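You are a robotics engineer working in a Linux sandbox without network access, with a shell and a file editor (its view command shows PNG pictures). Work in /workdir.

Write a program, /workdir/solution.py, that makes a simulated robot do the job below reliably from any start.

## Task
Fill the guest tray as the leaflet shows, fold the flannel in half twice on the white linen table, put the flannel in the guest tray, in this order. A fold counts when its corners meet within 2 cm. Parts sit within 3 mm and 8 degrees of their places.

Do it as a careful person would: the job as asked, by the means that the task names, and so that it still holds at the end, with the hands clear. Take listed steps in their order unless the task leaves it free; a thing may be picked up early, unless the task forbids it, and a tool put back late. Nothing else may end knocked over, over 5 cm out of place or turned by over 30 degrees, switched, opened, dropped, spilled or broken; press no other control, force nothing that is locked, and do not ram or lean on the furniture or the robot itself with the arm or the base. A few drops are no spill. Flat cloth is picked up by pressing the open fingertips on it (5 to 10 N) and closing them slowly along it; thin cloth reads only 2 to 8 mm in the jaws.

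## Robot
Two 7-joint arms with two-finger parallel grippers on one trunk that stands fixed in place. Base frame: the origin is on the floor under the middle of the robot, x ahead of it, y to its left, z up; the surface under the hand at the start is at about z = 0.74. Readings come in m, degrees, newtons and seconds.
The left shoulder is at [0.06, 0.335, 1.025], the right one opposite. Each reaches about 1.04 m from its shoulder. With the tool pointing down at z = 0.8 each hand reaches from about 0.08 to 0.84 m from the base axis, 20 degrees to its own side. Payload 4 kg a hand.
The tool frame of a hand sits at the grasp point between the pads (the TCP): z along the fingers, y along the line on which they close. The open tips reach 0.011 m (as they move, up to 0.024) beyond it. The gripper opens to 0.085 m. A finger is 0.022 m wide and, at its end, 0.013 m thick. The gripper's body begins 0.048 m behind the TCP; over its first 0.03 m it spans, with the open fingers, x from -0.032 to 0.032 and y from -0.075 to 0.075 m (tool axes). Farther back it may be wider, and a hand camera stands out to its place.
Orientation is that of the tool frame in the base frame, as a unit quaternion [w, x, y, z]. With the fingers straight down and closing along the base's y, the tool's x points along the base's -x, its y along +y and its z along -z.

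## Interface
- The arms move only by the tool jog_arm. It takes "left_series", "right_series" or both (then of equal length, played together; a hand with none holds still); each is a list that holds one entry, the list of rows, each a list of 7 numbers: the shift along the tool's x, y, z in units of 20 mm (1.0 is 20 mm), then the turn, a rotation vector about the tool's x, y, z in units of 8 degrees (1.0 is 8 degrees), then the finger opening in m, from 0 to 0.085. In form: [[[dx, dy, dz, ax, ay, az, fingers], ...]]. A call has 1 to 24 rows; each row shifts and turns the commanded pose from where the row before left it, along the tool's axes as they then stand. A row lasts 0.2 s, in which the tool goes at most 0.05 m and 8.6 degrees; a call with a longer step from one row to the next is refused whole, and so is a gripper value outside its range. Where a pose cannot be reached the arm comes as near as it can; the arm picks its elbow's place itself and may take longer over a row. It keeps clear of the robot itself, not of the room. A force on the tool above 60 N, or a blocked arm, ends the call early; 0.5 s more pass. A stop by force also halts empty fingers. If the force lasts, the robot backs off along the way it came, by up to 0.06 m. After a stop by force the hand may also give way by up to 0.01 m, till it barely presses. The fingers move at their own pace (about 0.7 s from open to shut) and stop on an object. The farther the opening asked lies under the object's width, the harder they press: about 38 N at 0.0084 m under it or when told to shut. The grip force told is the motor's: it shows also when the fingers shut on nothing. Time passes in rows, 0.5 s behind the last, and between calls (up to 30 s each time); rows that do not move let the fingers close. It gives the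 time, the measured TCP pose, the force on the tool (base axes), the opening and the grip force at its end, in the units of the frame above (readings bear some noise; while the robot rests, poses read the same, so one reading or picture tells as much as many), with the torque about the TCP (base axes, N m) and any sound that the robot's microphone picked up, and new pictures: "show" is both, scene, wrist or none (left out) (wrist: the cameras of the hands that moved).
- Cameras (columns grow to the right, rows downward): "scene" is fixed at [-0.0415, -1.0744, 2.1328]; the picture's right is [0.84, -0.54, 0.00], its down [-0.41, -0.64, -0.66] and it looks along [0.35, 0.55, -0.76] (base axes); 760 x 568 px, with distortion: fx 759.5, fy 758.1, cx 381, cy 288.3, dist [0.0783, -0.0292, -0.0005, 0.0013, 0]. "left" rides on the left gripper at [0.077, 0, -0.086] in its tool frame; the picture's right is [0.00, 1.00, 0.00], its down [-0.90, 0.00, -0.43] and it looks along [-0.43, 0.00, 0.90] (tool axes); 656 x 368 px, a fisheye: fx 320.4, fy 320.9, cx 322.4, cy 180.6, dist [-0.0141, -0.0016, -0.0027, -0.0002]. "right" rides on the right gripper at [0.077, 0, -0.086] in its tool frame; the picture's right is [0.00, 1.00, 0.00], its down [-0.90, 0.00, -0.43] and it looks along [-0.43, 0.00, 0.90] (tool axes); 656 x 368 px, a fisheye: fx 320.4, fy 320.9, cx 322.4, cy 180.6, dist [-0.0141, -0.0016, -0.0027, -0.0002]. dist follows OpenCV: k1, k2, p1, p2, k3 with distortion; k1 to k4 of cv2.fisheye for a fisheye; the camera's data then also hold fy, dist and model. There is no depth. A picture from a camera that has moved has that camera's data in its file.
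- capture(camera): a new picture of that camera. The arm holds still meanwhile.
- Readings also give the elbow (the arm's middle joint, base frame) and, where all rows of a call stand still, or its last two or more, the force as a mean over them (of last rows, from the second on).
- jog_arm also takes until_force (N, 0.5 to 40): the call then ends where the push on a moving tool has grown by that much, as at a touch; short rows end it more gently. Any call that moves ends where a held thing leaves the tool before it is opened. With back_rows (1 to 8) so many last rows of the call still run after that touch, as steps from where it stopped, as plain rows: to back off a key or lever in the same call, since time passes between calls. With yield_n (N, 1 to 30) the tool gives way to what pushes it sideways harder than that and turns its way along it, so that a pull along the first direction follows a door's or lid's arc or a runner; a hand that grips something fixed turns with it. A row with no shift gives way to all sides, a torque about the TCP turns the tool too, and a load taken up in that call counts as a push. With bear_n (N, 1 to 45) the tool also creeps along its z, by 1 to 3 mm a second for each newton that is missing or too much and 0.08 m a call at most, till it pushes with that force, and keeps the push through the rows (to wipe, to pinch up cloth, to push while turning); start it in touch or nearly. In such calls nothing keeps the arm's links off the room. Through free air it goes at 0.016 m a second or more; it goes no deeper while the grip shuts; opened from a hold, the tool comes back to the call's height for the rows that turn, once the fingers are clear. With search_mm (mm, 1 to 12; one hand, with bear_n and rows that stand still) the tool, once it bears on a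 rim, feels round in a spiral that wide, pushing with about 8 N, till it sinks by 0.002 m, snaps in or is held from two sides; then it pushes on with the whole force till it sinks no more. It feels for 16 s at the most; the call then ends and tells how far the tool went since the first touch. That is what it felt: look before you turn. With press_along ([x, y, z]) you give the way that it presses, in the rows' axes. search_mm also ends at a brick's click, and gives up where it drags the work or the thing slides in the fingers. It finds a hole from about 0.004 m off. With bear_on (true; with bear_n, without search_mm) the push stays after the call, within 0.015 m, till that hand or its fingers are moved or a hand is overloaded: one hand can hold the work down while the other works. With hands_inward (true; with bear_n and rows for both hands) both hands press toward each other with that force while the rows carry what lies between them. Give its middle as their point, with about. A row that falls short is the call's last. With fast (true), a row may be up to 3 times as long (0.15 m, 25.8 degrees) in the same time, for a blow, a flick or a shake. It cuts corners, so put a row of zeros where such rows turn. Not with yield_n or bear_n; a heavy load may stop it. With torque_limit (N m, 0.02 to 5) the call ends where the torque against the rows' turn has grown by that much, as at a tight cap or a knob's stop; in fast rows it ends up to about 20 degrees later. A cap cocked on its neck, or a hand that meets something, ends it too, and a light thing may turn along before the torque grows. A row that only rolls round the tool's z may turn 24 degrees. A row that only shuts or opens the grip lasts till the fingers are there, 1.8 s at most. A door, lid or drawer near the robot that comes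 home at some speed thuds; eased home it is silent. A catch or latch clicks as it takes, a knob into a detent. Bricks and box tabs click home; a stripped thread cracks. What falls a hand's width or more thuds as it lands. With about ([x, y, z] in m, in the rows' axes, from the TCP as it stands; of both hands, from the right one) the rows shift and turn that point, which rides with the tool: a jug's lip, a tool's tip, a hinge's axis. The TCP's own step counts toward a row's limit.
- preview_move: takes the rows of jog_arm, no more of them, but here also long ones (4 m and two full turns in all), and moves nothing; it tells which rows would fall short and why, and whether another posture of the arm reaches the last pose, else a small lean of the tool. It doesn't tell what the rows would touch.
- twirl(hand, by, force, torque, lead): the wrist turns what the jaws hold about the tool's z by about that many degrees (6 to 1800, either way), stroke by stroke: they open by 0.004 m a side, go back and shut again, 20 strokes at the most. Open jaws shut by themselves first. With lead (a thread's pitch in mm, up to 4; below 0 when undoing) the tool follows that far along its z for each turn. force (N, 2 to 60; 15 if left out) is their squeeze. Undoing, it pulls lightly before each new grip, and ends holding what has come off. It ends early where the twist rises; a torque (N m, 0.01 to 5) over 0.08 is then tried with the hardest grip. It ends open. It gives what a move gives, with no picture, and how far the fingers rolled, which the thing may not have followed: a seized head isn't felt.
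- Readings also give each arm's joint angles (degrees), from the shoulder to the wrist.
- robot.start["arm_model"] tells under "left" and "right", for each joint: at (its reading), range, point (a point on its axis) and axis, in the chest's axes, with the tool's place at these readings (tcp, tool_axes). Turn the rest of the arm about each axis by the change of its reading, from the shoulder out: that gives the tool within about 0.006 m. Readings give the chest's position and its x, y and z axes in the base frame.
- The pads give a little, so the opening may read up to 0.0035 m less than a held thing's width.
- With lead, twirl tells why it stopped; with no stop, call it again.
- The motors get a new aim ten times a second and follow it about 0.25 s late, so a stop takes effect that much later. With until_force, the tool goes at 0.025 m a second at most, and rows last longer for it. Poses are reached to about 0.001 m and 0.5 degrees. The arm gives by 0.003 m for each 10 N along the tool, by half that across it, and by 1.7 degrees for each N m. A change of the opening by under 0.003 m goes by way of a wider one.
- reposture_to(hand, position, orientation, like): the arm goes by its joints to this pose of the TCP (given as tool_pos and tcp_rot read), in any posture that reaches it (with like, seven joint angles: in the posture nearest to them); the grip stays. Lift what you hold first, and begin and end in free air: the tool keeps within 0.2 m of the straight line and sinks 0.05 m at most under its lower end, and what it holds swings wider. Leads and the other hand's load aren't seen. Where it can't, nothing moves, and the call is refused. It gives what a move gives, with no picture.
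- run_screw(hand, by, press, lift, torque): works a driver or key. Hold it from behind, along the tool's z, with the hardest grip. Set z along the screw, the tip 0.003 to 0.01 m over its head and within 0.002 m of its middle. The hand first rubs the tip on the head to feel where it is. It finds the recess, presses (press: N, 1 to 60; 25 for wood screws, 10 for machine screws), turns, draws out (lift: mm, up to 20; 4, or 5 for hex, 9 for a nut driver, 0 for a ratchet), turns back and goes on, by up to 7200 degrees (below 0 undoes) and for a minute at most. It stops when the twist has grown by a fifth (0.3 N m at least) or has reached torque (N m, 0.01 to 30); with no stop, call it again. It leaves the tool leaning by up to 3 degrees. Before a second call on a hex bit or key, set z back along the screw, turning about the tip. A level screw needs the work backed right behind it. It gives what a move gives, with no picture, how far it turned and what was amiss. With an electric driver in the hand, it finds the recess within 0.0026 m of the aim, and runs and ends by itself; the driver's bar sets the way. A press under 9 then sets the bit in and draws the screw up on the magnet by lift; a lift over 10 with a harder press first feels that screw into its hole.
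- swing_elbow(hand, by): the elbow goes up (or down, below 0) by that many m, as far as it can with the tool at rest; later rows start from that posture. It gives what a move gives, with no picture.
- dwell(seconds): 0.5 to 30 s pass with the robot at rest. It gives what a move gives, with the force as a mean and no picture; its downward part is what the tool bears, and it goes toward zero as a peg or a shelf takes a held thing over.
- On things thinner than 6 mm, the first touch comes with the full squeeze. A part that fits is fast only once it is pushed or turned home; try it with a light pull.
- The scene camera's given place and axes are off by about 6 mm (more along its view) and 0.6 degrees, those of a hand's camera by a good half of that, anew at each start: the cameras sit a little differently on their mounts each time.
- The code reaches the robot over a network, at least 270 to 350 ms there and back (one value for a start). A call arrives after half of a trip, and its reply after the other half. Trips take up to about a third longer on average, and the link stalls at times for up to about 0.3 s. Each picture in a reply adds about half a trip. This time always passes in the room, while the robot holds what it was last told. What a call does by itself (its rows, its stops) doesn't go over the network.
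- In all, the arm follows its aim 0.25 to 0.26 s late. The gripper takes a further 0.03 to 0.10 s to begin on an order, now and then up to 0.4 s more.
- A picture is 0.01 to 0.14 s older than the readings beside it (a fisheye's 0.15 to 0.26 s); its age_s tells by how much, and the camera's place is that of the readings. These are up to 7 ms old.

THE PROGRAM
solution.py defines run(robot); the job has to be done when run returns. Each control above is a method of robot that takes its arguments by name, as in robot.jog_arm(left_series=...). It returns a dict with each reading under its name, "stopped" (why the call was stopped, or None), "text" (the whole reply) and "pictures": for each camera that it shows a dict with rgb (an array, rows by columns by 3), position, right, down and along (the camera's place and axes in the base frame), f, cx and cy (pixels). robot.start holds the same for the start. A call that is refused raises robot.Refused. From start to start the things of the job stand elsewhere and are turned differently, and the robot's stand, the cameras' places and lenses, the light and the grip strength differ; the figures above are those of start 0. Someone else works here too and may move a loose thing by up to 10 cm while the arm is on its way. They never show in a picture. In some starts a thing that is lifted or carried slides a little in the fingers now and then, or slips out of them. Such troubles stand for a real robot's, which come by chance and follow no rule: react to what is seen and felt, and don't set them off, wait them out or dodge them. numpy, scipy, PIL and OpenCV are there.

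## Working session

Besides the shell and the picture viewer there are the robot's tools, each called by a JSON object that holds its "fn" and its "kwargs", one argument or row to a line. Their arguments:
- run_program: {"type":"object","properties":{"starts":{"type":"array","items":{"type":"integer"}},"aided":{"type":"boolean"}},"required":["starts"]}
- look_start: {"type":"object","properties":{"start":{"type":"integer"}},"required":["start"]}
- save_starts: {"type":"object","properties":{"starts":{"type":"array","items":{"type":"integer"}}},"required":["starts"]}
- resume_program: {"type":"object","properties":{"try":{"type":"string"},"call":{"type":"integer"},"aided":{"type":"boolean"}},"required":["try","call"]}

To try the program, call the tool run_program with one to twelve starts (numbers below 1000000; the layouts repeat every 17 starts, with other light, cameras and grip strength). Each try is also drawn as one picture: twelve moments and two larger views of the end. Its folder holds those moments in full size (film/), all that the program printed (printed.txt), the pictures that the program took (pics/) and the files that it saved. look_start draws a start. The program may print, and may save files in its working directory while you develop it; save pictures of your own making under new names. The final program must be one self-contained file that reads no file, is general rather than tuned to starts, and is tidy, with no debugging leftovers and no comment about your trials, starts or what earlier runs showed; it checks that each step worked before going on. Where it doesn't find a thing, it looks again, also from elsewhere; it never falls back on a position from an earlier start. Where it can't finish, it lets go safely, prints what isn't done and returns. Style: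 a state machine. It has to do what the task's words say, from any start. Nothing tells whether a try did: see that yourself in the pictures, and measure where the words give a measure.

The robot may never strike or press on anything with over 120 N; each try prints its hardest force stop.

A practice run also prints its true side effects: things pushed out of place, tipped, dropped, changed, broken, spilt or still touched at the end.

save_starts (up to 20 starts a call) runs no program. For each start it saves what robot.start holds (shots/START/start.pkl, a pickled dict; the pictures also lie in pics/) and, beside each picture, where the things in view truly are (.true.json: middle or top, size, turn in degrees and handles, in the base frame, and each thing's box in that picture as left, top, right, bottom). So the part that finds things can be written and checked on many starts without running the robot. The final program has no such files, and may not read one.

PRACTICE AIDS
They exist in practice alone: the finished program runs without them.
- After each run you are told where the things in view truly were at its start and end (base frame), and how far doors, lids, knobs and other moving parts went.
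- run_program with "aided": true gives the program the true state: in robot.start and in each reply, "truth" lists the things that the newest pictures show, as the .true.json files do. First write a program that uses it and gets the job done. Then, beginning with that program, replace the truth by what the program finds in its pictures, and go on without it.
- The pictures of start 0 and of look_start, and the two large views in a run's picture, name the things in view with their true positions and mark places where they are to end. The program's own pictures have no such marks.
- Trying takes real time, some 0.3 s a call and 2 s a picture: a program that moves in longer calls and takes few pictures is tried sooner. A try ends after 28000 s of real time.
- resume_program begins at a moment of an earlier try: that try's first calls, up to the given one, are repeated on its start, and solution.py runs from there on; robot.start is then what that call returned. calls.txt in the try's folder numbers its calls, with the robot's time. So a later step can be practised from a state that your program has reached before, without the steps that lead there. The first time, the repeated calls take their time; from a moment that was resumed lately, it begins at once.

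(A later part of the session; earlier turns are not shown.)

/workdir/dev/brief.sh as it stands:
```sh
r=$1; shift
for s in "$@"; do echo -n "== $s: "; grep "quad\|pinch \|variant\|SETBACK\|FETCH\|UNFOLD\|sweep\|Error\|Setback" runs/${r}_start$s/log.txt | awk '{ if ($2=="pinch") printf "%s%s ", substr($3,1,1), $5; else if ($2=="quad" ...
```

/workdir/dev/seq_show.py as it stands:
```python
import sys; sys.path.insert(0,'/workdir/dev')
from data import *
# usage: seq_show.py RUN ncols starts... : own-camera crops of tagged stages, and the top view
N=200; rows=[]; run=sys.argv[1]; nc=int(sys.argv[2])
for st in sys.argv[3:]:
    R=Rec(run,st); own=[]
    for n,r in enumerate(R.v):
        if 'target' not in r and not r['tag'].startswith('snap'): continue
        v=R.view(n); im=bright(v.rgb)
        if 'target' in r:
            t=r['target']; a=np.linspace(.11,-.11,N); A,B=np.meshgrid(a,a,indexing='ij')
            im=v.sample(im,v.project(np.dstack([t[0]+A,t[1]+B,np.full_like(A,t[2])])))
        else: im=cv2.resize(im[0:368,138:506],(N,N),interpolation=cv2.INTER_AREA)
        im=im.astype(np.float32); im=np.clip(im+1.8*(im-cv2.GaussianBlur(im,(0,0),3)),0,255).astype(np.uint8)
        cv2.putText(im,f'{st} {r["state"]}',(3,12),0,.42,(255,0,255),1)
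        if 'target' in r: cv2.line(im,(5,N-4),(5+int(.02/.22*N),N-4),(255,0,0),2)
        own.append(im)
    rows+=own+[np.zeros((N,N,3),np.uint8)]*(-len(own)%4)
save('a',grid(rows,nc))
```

{"fn": "run_program", "kwargs": {
  "starts": [0,4,5,8,10,11,12,14,17,25,29,31],
  "aided": true
}}

```text
start 0: the program ran to its end; ended at 189 s after 55 calls; force stops 0; side effects: none; picture: runs/050_start0/film.png
truly, at the start (base frame, m): guest tray middle [0.603, -0.04, 0.754], turned -71.0 degrees; guest soap dish middle [0.428, -0.256, 0.753], turned -95.0 degrees; guest soap middle [0.385, -0.364, 0.751], turned -47.0 degrees; rinsing tumbler middle [0.707, -0.283, 0.783], turned -47.0 degrees; cotton pad jar middle [0.825, -0.258, 0.763], turned 97.0 degrees; jar lid middle [0.529, -0.511, 0.755], turned -13.0 degrees; small shampoo bottle middle [0.563, -0.401, 0.78], turned -155.0 degrees; small conditioner bottle middle [0.699, -0.464, 0.78], turned 71.0 degrees; small lotion bottle middle [0.456, -0.4, 0.78], turned 4.0 degrees; flannel middle [0.632, 0.219, 0.758]; white linen table top [0.685, 0.05, 0.74], turned 90.0 degrees; guest tray top [0.527, -0.065, 0.746], turned -71.0 degrees; guest tray leaflet middle [0.929, 0.05, 0.873], turned -90.0 degrees
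truly, at the end (base frame, m): guest tray middle [0.603, -0.04, 0.754], turned -71.0 degrees; guest soap dish middle [0.428, -0.256, 0.753], turned -95.0 degrees; guest soap middle [0.385, -0.364, 0.751], turned -47.0 degrees; rinsing tumbler middle [0.707, -0.283, 0.783], turned -47.0 degrees; cotton pad jar middle [0.825, -0.258, 0.763], turned 97.0 degrees; jar lid middle [0.529, -0.511, 0.755], turned -13.0 degrees; small shampoo bottle middle [0.563, -0.401, 0.78], turned -155.0 degrees; small conditioner bottle middle [0.699, -0.464, 0.78], turned 71.0 degrees; small lotion bottle middle [0.456, -0.4, 0.78], turned 4.0 degrees; flannel middle [0.584, 0.43, 0.756]; white linen table top [0.685, 0.05, 0.74], turned 90.0 degrees; guest tray top [0.527, -0.065, 0.746], turned -71.0 degrees

start 4: the program ran to its end; ended at 202 s after 57 calls; force stops 0; side effects: none; picture: runs/050_start4/film.png
truly, at the start (base frame, m): guest tray middle [0.714, -0.116, 0.754], turned -78.0 degrees; guest soap dish middle [0.639, -0.347, 0.753], turned -90.0 degrees; guest soap middle [0.591, -0.477, 0.751], turned 9.0 degrees; rinsing tumbler middle [0.775, -0.464, 0.783], turned 20.0 degrees; cotton pad jar middle [0.554, -0.359, 0.763], turned 18.0 degrees; jar lid middle [0.79, -0.34, 0.755], turned -149.0 degrees; small shampoo bottle middle [0.48, -0.493, 0.78], turned 140.0 degrees; small conditioner bottle middle [0.686, -0.477, 0.78], turned 81.0 degrees; small lotion bottle middle [0.619, -0.568, 0.78], turned 48.0 degrees; flannel middle [0.611, 0.119, 0.755]; white linen table top [0.785, -0.05, 0.74], turned 90.0 degrees; guest tray top [0.635, -0.133, 0.746], turned -78.0 degrees
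truly, at the end (base frame, m): guest tray middle [0.714, -0.116, 0.754], turned -78.0 degrees; guest soap dish middle [0.639, -0.347, 0.753], turned -90.0 degrees; guest soap middle [0.591, -0.477, 0.751], turned 9.0 degrees; rinsing tumbler middle [0.775, -0.464, 0.783], turned 20.0 degrees; cotton pad jar middle [0.554, -0.359, 0.763], turned 18.0 degrees; jar lid middle [0.79, -0.34, 0.755], turned -149.0 degrees; small shampoo bottle middle [0.48, -0.493, 0.78], turned 140.0 degrees; small conditioner bottle middle [0.686, -0.477, 0.78], turned 81.0 degrees; small lotion bottle middle [0.619, -0.568, 0.78], turned 48.0 degrees; flannel middle [0.705, 0.272, 0.753]; white linen table top [0.785, -0.05, 0.74], turned 90.0 degrees; guest tray top [0.635, -0.133, 0.746], turned -78.0 degrees

start 5: the program ran to its end; ended at 204 s after 55 calls; force stops 0; side effects: none; picture: runs/050_start5/film.png
truly, at the start (base frame, m): guest tray middle [0.614, -0.087, 0.754], turned 75.0 degrees; guest soap dish middle [0.475, -0.342, 0.753], turned -18.0 degrees; guest soap middle [0.604, -0.548, 0.751], turned -155.0 degrees; rinsing tumbler middle [0.92, -0.328, 0.783], turned -111.0 degrees; cotton pad jar middle [0.573, -0.343, 0.763], turned 11.0 degrees; jar lid middle [0.742, -0.427, 0.755], turned -160.0 degrees; small shampoo bottle middle [0.798, -0.353, 0.78], turned -140.0 degrees; small conditioner bottle middle [0.646, -0.363, 0.78], turned 55.0 degrees; small lotion bottle middle [0.583, -0.422, 0.78], turned 169.0 degrees; flannel middle [0.592, 0.209, 0.755]; white linen table top [0.735, 0.0, 0.74], turned 90.0 degrees; guest tray top [0.692, -0.107, 0.746], turned 75.0 degrees
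truly, at the end (base frame, m): guest tray middle [0.614, -0.087, 0.754], turned 75.0 degrees; guest soap dish middle [0.475, -0.342, 0.753], turned -18.0 degrees; guest soap middle [0.604, -0.548, 0.751], turned -155.0 degrees; rinsing tumbler middle [0.92, -0.328, 0.783], turned -111.0 degrees; cotton pad jar middle [0.573, -0.343, 0.763], turned 11.0 degrees; jar lid middle [0.742, -0.427, 0.755], turned -160.0 degrees; small shampoo bottle middle [0.798, -0.353, 0.78], turned -140.0 degrees; small conditioner bottle middle [0.646, -0.363, 0.78], turned 55.0 degrees; small lotion bottle middle [0.583, -0.422, 0.78], turned 169.0 degrees; flannel middle [0.636, 0.313, 0.752]; white linen table top [0.735, 0.0, 0.74], turned 90.0 degrees; guest tray top [0.692, -0.107, 0.746], turned 75.0 degrees; guest tray leaflet middle [0.949, 0.046, 0.873], turned -95.0 degrees

start 8: the program ran to its end; ended at 192 s after 55 calls; force stops 0; side effects: none; picture: runs/050_start8/film.png
truly, at the start (base frame, m): guest tray middle [0.605, -0.124, 0.754], turned -72.0 degrees; guest soap dish middle [0.546, -0.336, 0.753], turned -160.0 degrees; guest soap middle [0.424, -0.413, 0.751], turned -66.0 degrees; rinsing tumbler middle [0.533, -0.446, 0.783], turned 99.0 degrees; cotton pad jar middle [0.413, -0.558, 0.763], turned 98.0 degrees; jar lid middle [0.834, -0.325, 0.755], turned -29.0 degrees; small shampoo bottle middle [0.353, -0.473, 0.78], turned 103.0 degrees; small conditioner bottle middle [0.667, -0.425, 0.78], turned 94.0 degrees; small lotion bottle middle [0.4, -0.347, 0.78], turned -89.0 degrees; flannel middle [0.503, 0.083, 0.757]; white linen table top [0.685, -0.05, 0.74], turned 90.0 degrees; guest tray top [0.528, -0.149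, 0.746], turned -72.0 degrees
truly, at the end (base frame, m): guest tray middle [0.605, -0.124, 0.754], turned -72.0 degrees; guest soap dish middle [0.546, -0.336, 0.753], turned -160.0 degrees; guest soap middle [0.424, -0.413, 0.751], turned -66.0 degrees; rinsing tumbler middle [0.533, -0.446, 0.783], turned 99.0 degrees; cotton pad jar middle [0.413, -0.558, 0.763], turned 98.0 degrees; small shampoo bottle middle [0.353, -0.473, 0.78], turned 103.0 degrees; small conditioner bottle middle [0.667, -0.425, 0.78], turned 94.0 degrees; small lotion bottle middle [0.4, -0.347, 0.78], turned -89.0 degrees; flannel middle [0.599, 0.343, 0.757]; white linen table top [0.685, -0.05, 0.74], turned 90.0 degrees; guest tray top [0.528, -0.149, 0.746], turned -72.0 degrees

start 10: the program ran to its end; ended at 191 s after 53 calls; force stops 0; side effects: none; picture: runs/050_start10/film.png
truly, at the start (base frame, m): guest tray middle [0.61, -0.04, 0.754], turned -89.0 degrees; guest soap dish middle [0.522, -0.211, 0.753], turned 70.0 degrees; guest soap middle [0.509, -0.37, 0.751], turned -166.0 degrees; rinsing tumbler middle [0.867, -0.32, 0.783], turned -167.0 degrees; cotton pad jar middle [0.567, -0.453, 0.763], turned -130.0 degrees; jar lid middle [0.689, -0.235, 0.755], turned -103.0 degrees; small shampoo bottle middle [0.772, -0.32, 0.78], turned 60.0 degrees; small conditioner bottle middle [0.581, -0.354, 0.78], turned 81.0 degrees; small lotion bottle middle [0.764, -0.406, 0.78], turned -88.0 degrees; flannel middle [0.645, 0.327, 0.756]; white linen table top [0.735, 0.1, 0.74], turned 90.0 degrees; guest tray top [0.529, -0.042, 0.746], turned -89.0 degrees
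truly, at the end (base frame, m): guest tray middle [0.61, -0.04, 0.754], turned -89.0 degrees; guest soap dish middle [0.522, -0.211, 0.753], turned 70.0 degrees; guest soap middle [0.509, -0.37, 0.751], turned -166.0 degrees; rinsing tumbler middle [0.867, -0.32, 0.783], turned -167.0 degrees; cotton pad jar middle [0.567, -0.453, 0.763], turned -130.0 degrees; jar lid middle [0.689, -0.235, 0.755], turned -103.0 degrees; small shampoo bottle middle [0.772, -0.32, 0.78], turned 60.0 degrees; small conditioner bottle middle [0.581, -0.354, 0.78], turned 81.0 degrees; small lotion bottle middle [0.764, -0.406, 0.78], turned -88.0 degrees; flannel middle [0.635, 0.334, 0.753]; white linen table top [0.735, 0.1, 0.74], turned 90.0 degrees; guest tray top [0.529, -0.042, 0.746], turned -89.0 degrees

start 11: the program ran to its end; ended at 229 s after 74 calls; force stops 0; side effects: none; picture: runs/050_start11/film.png
truly, at the start (base frame, m): guest tray middle [0.601, -0.127, 0.754], turned 86.0 degrees; guest soap dish middle [0.485, -0.381, 0.753], turned -88.0 degrees; guest soap middle [0.536, -0.505, 0.751], turned -166.0 degrees; rinsing tumbler middle [0.736, -0.518, 0.783], turned -176.0 degrees; cotton pad jar middle [0.683, -0.379, 0.763], turned -163.0 degrees; jar lid middle [0.631, -0.511, 0.755], turned 3.0 degrees; small shampoo bottle middle [0.426, -0.59, 0.78], turned 120.0 degrees; small conditioner bottle middle [0.564, -0.391, 0.78], turned -174.0 degrees; small lotion bottle middle [0.471, -0.463, 0.78], turned 19.0 degrees; flannel middle [0.568, 0.195, 0.756]; white linen table top [0.735, -0.05, 0.74], turned 90.0 degrees; guest tray top [0.682, -0.133, 0.746], turned 86.0 degrees
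truly, at the end (base frame, m): guest tray middle [0.601, -0.127, 0.754], turned 86.0 degrees; guest soap dish middle [0.485, -0.381, 0.753], turned -88.0 degrees; guest soap middle [0.536, -0.505, 0.751], turned -166.0 degrees; rinsing tumbler middle [0.736, -0.518, 0.783], turned -176.0 degrees; cotton pad jar middle [0.683, -0.379, 0.763], turned -163.0 degrees; jar lid middle [0.631, -0.511, 0.755], turned 3.0 degrees; small shampoo bottle middle [0.426, -0.59, 0.78], turned 120.0 degrees; small conditioner bottle middle [0.564, -0.391, 0.78], turned -174.0 degrees; small lotion bottle middle [0.471, -0.463, 0.78], turned 19.0 degrees; flannel middle [0.652, 0.287, 0.752]; white linen table top [0.735, -0.05, 0.74], turned 90.0 degrees; guest tray top [0.682, -0.133, 0.746], turned 86.0 degrees
FOLD_ONCE: stopped in row 4 (right hand): the held thing left the tool; the commanded pose is now the measured one

start 12: the program ran to its end; ended at 188 s after 54 calls; force stops 0; side effects: none; picture: runs/050_start12/film.png
truly, at the start (base frame, m): guest tray middle [0.568, -0.06, 0.754], turned -103.0 degrees; guest soap dish middle [0.398, -0.266, 0.753], turned -120.0 degrees; guest soap middle [0.602, -0.375, 0.751], turned -165.0 degrees; rinsing tumbler middle [0.758, -0.337, 0.783], turned 121.0 degrees; cotton pad jar middle [0.669, -0.453, 0.763], turned 61.0 degrees; jar lid middle [0.521, -0.305, 0.755], turned 18.0 degrees; small shampoo bottle middle [0.382, -0.377, 0.78], turned 162.0 degrees; small conditioner bottle middle [0.594, -0.232, 0.78], turned -31.0 degrees; small lotion bottle middle [0.631, -0.302, 0.78], turned -94.0 degrees; flannel middle [0.569, 0.277, 0.757]; white linen table top [0.685, 0.05, 0.74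], turned 90.0 degrees; guest tray top [0.489, -0.043, 0.746], turned -103.0 degrees; guest tray leaflet middle [0.908, -0.036, 0.873], turned -88.0 degrees
truly, at the end (base frame, m): guest tray middle [0.568, -0.06, 0.754], turned -103.0 degrees; guest soap dish middle [0.398, -0.266, 0.753], turned -120.0 degrees; guest soap middle [0.602, -0.375, 0.751], turned -165.0 degrees; rinsing tumbler middle [0.758, -0.337, 0.783], turned 121.0 degrees; cotton pad jar middle [0.669, -0.453, 0.763], turned 61.0 degrees; jar lid middle [0.521, -0.305, 0.755], turned 18.0 degrees; small shampoo bottle middle [0.382, -0.377, 0.78], turned 162.0 degrees; small conditioner bottle middle [0.594, -0.232, 0.78], turned -31.0 degrees; small lotion bottle middle [0.631, -0.302, 0.78], turned -94.0 degrees; flannel middle [0.606, 0.426, 0.753]; white linen table top [0.685, 0.05, 0.74], turned 90.0 degrees; guest tray top [0.489, -0.043, 0.746], turned -103.0 degrees

start 14: the program ran to its end; ended at 190 s after 54 calls; force stops 0; side effects: none; picture: runs/050_start14/film.png
truly, at the start (base frame, m): guest tray middle [0.588, -0.033, 0.754], turned -90.0 degrees; guest soap dish middle [0.39, -0.198, 0.753], turned -8.0 degrees; guest soap middle [0.428, -0.448, 0.751], turned -154.0 degrees; rinsing tumbler middle [0.63, -0.338, 0.783], turned -85.0 degrees; cotton pad jar middle [0.748, -0.402, 0.763], turned 24.0 degrees; jar lid middle [0.48, -0.204, 0.755], turned -6.0 degrees; small shampoo bottle middle [0.627, -0.259, 0.78], turned 81.0 degrees; small conditioner bottle middle [0.528, -0.364, 0.78], turned 97.0 degrees; small lotion bottle middle [0.412, -0.337, 0.78], turned -82.0 degrees; flannel middle [0.63, 0.277, 0.755]; white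 linen table top [0.685, 0.05, 0.74], turned 90.0 degrees; guest tray top [0.507, -0.034, 0.746], turned -90.0 degrees
truly, at the end (base frame, m): guest tray middle [0.588, -0.033, 0.754], turned -90.0 degrees; guest soap dish middle [0.39, -0.198, 0.753], turned -8.0 degrees; guest soap middle [0.428, -0.448, 0.751], turned -154.0 degrees; rinsing tumbler middle [0.63, -0.338, 0.783], turned -85.0 degrees; cotton pad jar middle [0.748, -0.402, 0.763], turned 24.0 degrees; jar lid middle [0.48, -0.204, 0.755], turned -6.0 degrees; small shampoo bottle middle [0.627, -0.259, 0.78], turned 81.0 degrees; small conditioner bottle middle [0.528, -0.364, 0.78], turned 97.0 degrees; small lotion bottle middle [0.412, -0.337, 0.78], turned -82.0 degrees; flannel middle [0.587, 0.408, 0.752]; white linen table top [0.685, 0.05, 0.74], turned 90.0 degrees; guest tray top [0.507, -0.034, 0.746], turned -90.0 degrees; guest tray leaflet middle [0.911, 0.155, 0.873], turned -91.0 degrees

start 17: the program ran to its end; ended at 198 s after 55 calls; force stops 0; side effects: none; picture: runs/050_start17/film.png
truly, at the start (base frame, m): guest tray middle [0.603, -0.04, 0.754], turned -71.0 degrees; guest soap dish middle [0.428, -0.256, 0.753], turned -95.0 degrees; guest soap middle [0.385, -0.364, 0.751], turned -47.0 degrees; rinsing tumbler middle [0.707, -0.283, 0.783], turned -47.0 degrees; cotton pad jar middle [0.825, -0.258, 0.763], turned 97.0 degrees; jar lid middle [0.529, -0.511, 0.755], turned -13.0 degrees; small shampoo bottle middle [0.563, -0.401, 0.78], turned -155.0 degrees; small conditioner bottle middle [0.699, -0.464, 0.78], turned 71.0 degrees; small lotion bottle middle [0.456, -0.4, 0.78], turned 4.0 degrees; flannel middle [0.632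, 0.219, 0.758]; white linen table top [0.685, 0.05, 0.74], turned 90.0 degrees; guest tray top [0.527, -0.065, 0.746], turned -71.0 degrees
truly, at the end (base frame, m): guest tray middle [0.603, -0.04, 0.754], turned -71.0 degrees; guest soap dish middle [0.428, -0.256, 0.753], turned -95.0 degrees; guest soap middle [0.385, -0.364, 0.751], turned -47.0 degrees; rinsing tumbler middle [0.707, -0.283, 0.783], turned -47.0 degrees; cotton pad jar middle [0.825, -0.258, 0.763], turned 97.0 degrees; jar lid middle [0.529, -0.511, 0.755], turned -13.0 degrees; small shampoo bottle middle [0.563, -0.401, 0.78], turned -155.0 degrees; small conditioner bottle middle [0.699, -0.464, 0.78], turned 71.0 degrees; small lotion bottle middle [0.456, -0.4, 0.78], turned 4.0 degrees; flannel middle [0.598, 0.361, 0.752]; white linen table top [0.685, 0.05, 0.74], turned 90.0 degrees; guest tray top [0.527, -0.065, 0.746], turned -71.0 degrees

start 25: the program ran to its end; ended at 223 s after 65 calls; force stops 0; side effects: none; picture: runs/050_start25/film.png
truly, at the start (base frame, m): guest tray middle [0.605, -0.124, 0.754], turned -72.0 degrees; guest soap dish middle [0.546, -0.336, 0.753], turned -160.0 degrees; guest soap middle [0.424, -0.413, 0.751], turned -66.0 degrees; rinsing tumbler middle [0.533, -0.446, 0.783], turned 99.0 degrees; cotton pad jar middle [0.413, -0.558, 0.763], turned 98.0 degrees; jar lid middle [0.834, -0.325, 0.755], turned -29.0 degrees; small shampoo bottle middle [0.353, -0.473, 0.78], turned 103.0 degrees; small conditioner bottle middle [0.667, -0.425, 0.78], turned 94.0 degrees; small lotion bottle middle [0.4, -0.347, 0.78], turned -89.0 degrees; flannel middle [0.503, 0.083, 0.757]; white linen table top [0.685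, -0.05, 0.74], turned 90.0 degrees; guest tray top [0.528, -0.149, 0.746], turned -72.0 degrees
truly, at the end (base frame, m): guest tray middle [0.605, -0.124, 0.754], turned -72.0 degrees; guest soap dish middle [0.546, -0.336, 0.753], turned -160.0 degrees; guest soap middle [0.424, -0.413, 0.751], turned -66.0 degrees; rinsing tumbler middle [0.533, -0.446, 0.783], turned 99.0 degrees; cotton pad jar middle [0.413, -0.558, 0.763], turned 98.0 degrees; small shampoo bottle middle [0.353, -0.473, 0.78], turned 103.0 degrees; small conditioner bottle middle [0.667, -0.425, 0.78], turned 94.0 degrees; small lotion bottle middle [0.4, -0.347, 0.78], turned -89.0 degrees; flannel middle [0.593, 0.351, 0.752]; white linen table top [0.685, -0.05, 0.74], turned 90.0 degrees; guest tray top [0.528, -0.149, 0.746], turned -72.0 degrees

start 29: the program ran to its end; ended at 190 s after 54 calls; force stops 0; side effects: none; picture: runs/050_start29/film.png
truly, at the start (base frame, m): guest tray middle [0.568, -0.06, 0.754], turned -103.0 degrees; guest soap dish middle [0.398, -0.266, 0.753], turned -120.0 degrees; guest soap middle [0.602, -0.375, 0.751], turned -165.0 degrees; rinsing tumbler middle [0.758, -0.337, 0.783], turned 121.0 degrees; cotton pad jar middle [0.669, -0.453, 0.763], turned 61.0 degrees; jar lid middle [0.521, -0.305, 0.755], turned 18.0 degrees; small shampoo bottle middle [0.382, -0.377, 0.78], turned 162.0 degrees; small conditioner bottle middle [0.594, -0.232, 0.78], turned -31.0 degrees; small lotion bottle middle [0.631, -0.302, 0.78], turned -94.0 degrees; flannel middle [0.569, 0.277, 0.757]; white linen table top [0.685, 0.05, 0.74], turned 90.0 degrees; guest tray top [0.489, -0.043, 0.746], turned -103.0 degrees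; guest tray leaflet middle [0.908, -0.036, 0.873], turned -88.0 degrees
truly, at the end (base frame, m): guest tray middle [0.568, -0.06, 0.754], turned -103.0 degrees; guest soap dish middle [0.398, -0.266, 0.753], turned -120.0 degrees; guest soap middle [0.602, -0.375, 0.751], turned -165.0 degrees; rinsing tumbler middle [0.758, -0.337, 0.783], turned 121.0 degrees; cotton pad jar middle [0.669, -0.453, 0.763], turned 61.0 degrees; jar lid middle [0.521, -0.305, 0.755], turned 18.0 degrees; small shampoo bottle middle [0.382, -0.377, 0.78], turned 162.0 degrees; small conditioner bottle middle [0.594, -0.232, 0.78], turned -31.0 degrees; small lotion bottle middle [0.631, -0.302, 0.78], turned -94.0 degrees; flannel middle [0.597, 0.33, 0.753]; white linen table top [0.685, 0.05, 0.74], turned 90.0 degrees; guest tray top [0.489, -0.043, 0.746], turned -103.0 degrees

start 31: the program ran to its end; ended at 185 s after 54 calls; force stops 0; side effects: none; picture: runs/050_start31/film.png
truly, at the start (base frame, m): guest tray middle [0.588, -0.033, 0.754], turned -90.0 degrees; guest soap dish middle [0.39, -0.198, 0.753], turned -8.0 degrees; guest soap middle [0.428, -0.448, 0.751], turned -154.0 degrees; rinsing tumbler middle [0.63, -0.338, 0.783], turned -85.0 degrees; cotton pad jar middle [0.748, -0.402, 0.763], turned 24.0 degrees; jar lid middle [0.48, -0.204, 0.755], turned -6.0 degrees; small shampoo bottle middle [0.627, -0.259, 0.78], turned 81.0 degrees; small conditioner bottle middle [0.528, -0.364, 0.78], turned 97.0 degrees; small lotion bottle middle [0.412, -0.337, 0.78], turned -82.0 degrees; flannel middle [0.63, 0.277, 0.755]; white linen table top [0.685, 0.05, 0.74], turned 90.0 degrees; guest tray top [0.507, -0.034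, 0.746], turned -90.0 degrees
truly, at the end (base frame, m): guest tray middle [0.588, -0.033, 0.754], turned -90.0 degrees; guest soap dish middle [0.39, -0.198, 0.753], turned -8.0 degrees; guest soap middle [0.428, -0.448, 0.751], turned -154.0 degrees; rinsing tumbler middle [0.63, -0.338, 0.783], turned -85.0 degrees; cotton pad jar middle [0.748, -0.402, 0.763], turned 24.0 degrees; jar lid middle [0.48, -0.204, 0.755], turned -6.0 degrees; small shampoo bottle middle [0.627, -0.259, 0.78], turned 81.0 degrees; small conditioner bottle middle [0.528, -0.364, 0.78], turned 97.0 degrees; small lotion bottle middle [0.412, -0.337, 0.78], turned -82.0 degrees; flannel middle [0.589, 0.413, 0.753]; white linen table top [0.685, 0.05, 0.74], turned 90.0 degrees; guest tray top [0.507, -0.034, 0.746], turned -90.0 degrees; guest tray leaflet middle [0.911, 0.155, 0.873], turned -91.0 degrees
```

```bash
cd /workdir; S="0 4 5 8 10 11 12 14 17 25 29 31"; sh dev/brief.sh 050 $S | sed 's/variant//g; s/  */ /g'; python3 dev/seq_show.py 050 8 $S
```

```text
== 0: q0(a0.45 r17) r4.8 l2.7 q0(a0.98 r4) l3.1 r4.2 q1(269 133 264 129 r2) l7.9 P2 7.9 | q2(121 138 128 132 r13) 
== 4: q0(a0.46 r22) r3.1 l3.6 q0(a0.97 r7) l6.0 r4.1 q1(269 133 264 128 r4) l9.0 P1 9.0 | q2(138 141 158 134 r11) 
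== 5: q0(a0.44 r17) r3.0 l3.4 q0(a0.96 r7) l3.9 r2.8 q1(267 132 263 129 r3) l9.2 P1 9.2 | q2(130 137 155 140 r13) 
== 8: q0(a0.45 r22) r3.2 l6.8 q0(a0.95 r8) l3.2 r2.3 q1(266 129 258 130 r4) l7.3 P2 7.3 | q2(123 135 132 133 r7) 
== 10: q0(a0.43 r20) r3.6 l3.3 q0(a0.97 r7) l7.1 r3.0 q1(270 129 264 128 r7) l9.2 P1 9.2 | q2(132 133 158 145 r14) 
== 11: q0(a0.45 r20) r4.2 l3.5 q0(a0.96 r11) l7.9 r3.3 SETBACK stopped in row 4 (right | q0(a0.96 r8) l4.2 r2.7 q1(268 129 260 128 r5) l11.2 P1 11.2 | q2(136 134 148 141 r6) 
== 12: q0(a0.44 r23) r3.6 l3.4 q0(a0.96 r9) l6.7 r2.1 q1(267 129 261 130 r5) l8.9 P2 8.9 | q2(142 136 162 129 r14) 
== 14: q0(a0.46 r24) r3.3 l2.2 q0(a0.97 r8) l2.9 r3.1 q1(269 129 264 133 r4) l11.6 P2 11.6 | q2(133 133 149 142 r9) 
== 17: q0(a0.45 r17) r3.1 l3.6 q0(a0.96 r10) l3.7 r2.3 q1(268 130 262 129 r5) l8.6 P1 8.6 | q2(131 138 153 135 r10) 
== 25: q0(a0.45 r22) r3.9 l7.5 q0(a0.97 r5) l8.3 r3.6 q1(269 129 264 131 r3) l10.0 P2 10.0 | q2(131 134 163 145 r18) 
== 29: q0(a0.44 r25) r3.6 l3.3 q0(a0.96 r11) l3.8 r2.8 q1(267 131 262 129 r6) l9.1 P1 9.1 | q2(134 138 159 140 r14) 
== 31: q0(a0.46 r24) r2.5 l2.3 q0(a0.96 r7) l3.5 r2.9 q1(266 128 265 133 r3) l7.8 P2 7.8 | q2(133 134 161 141 r15) 
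```

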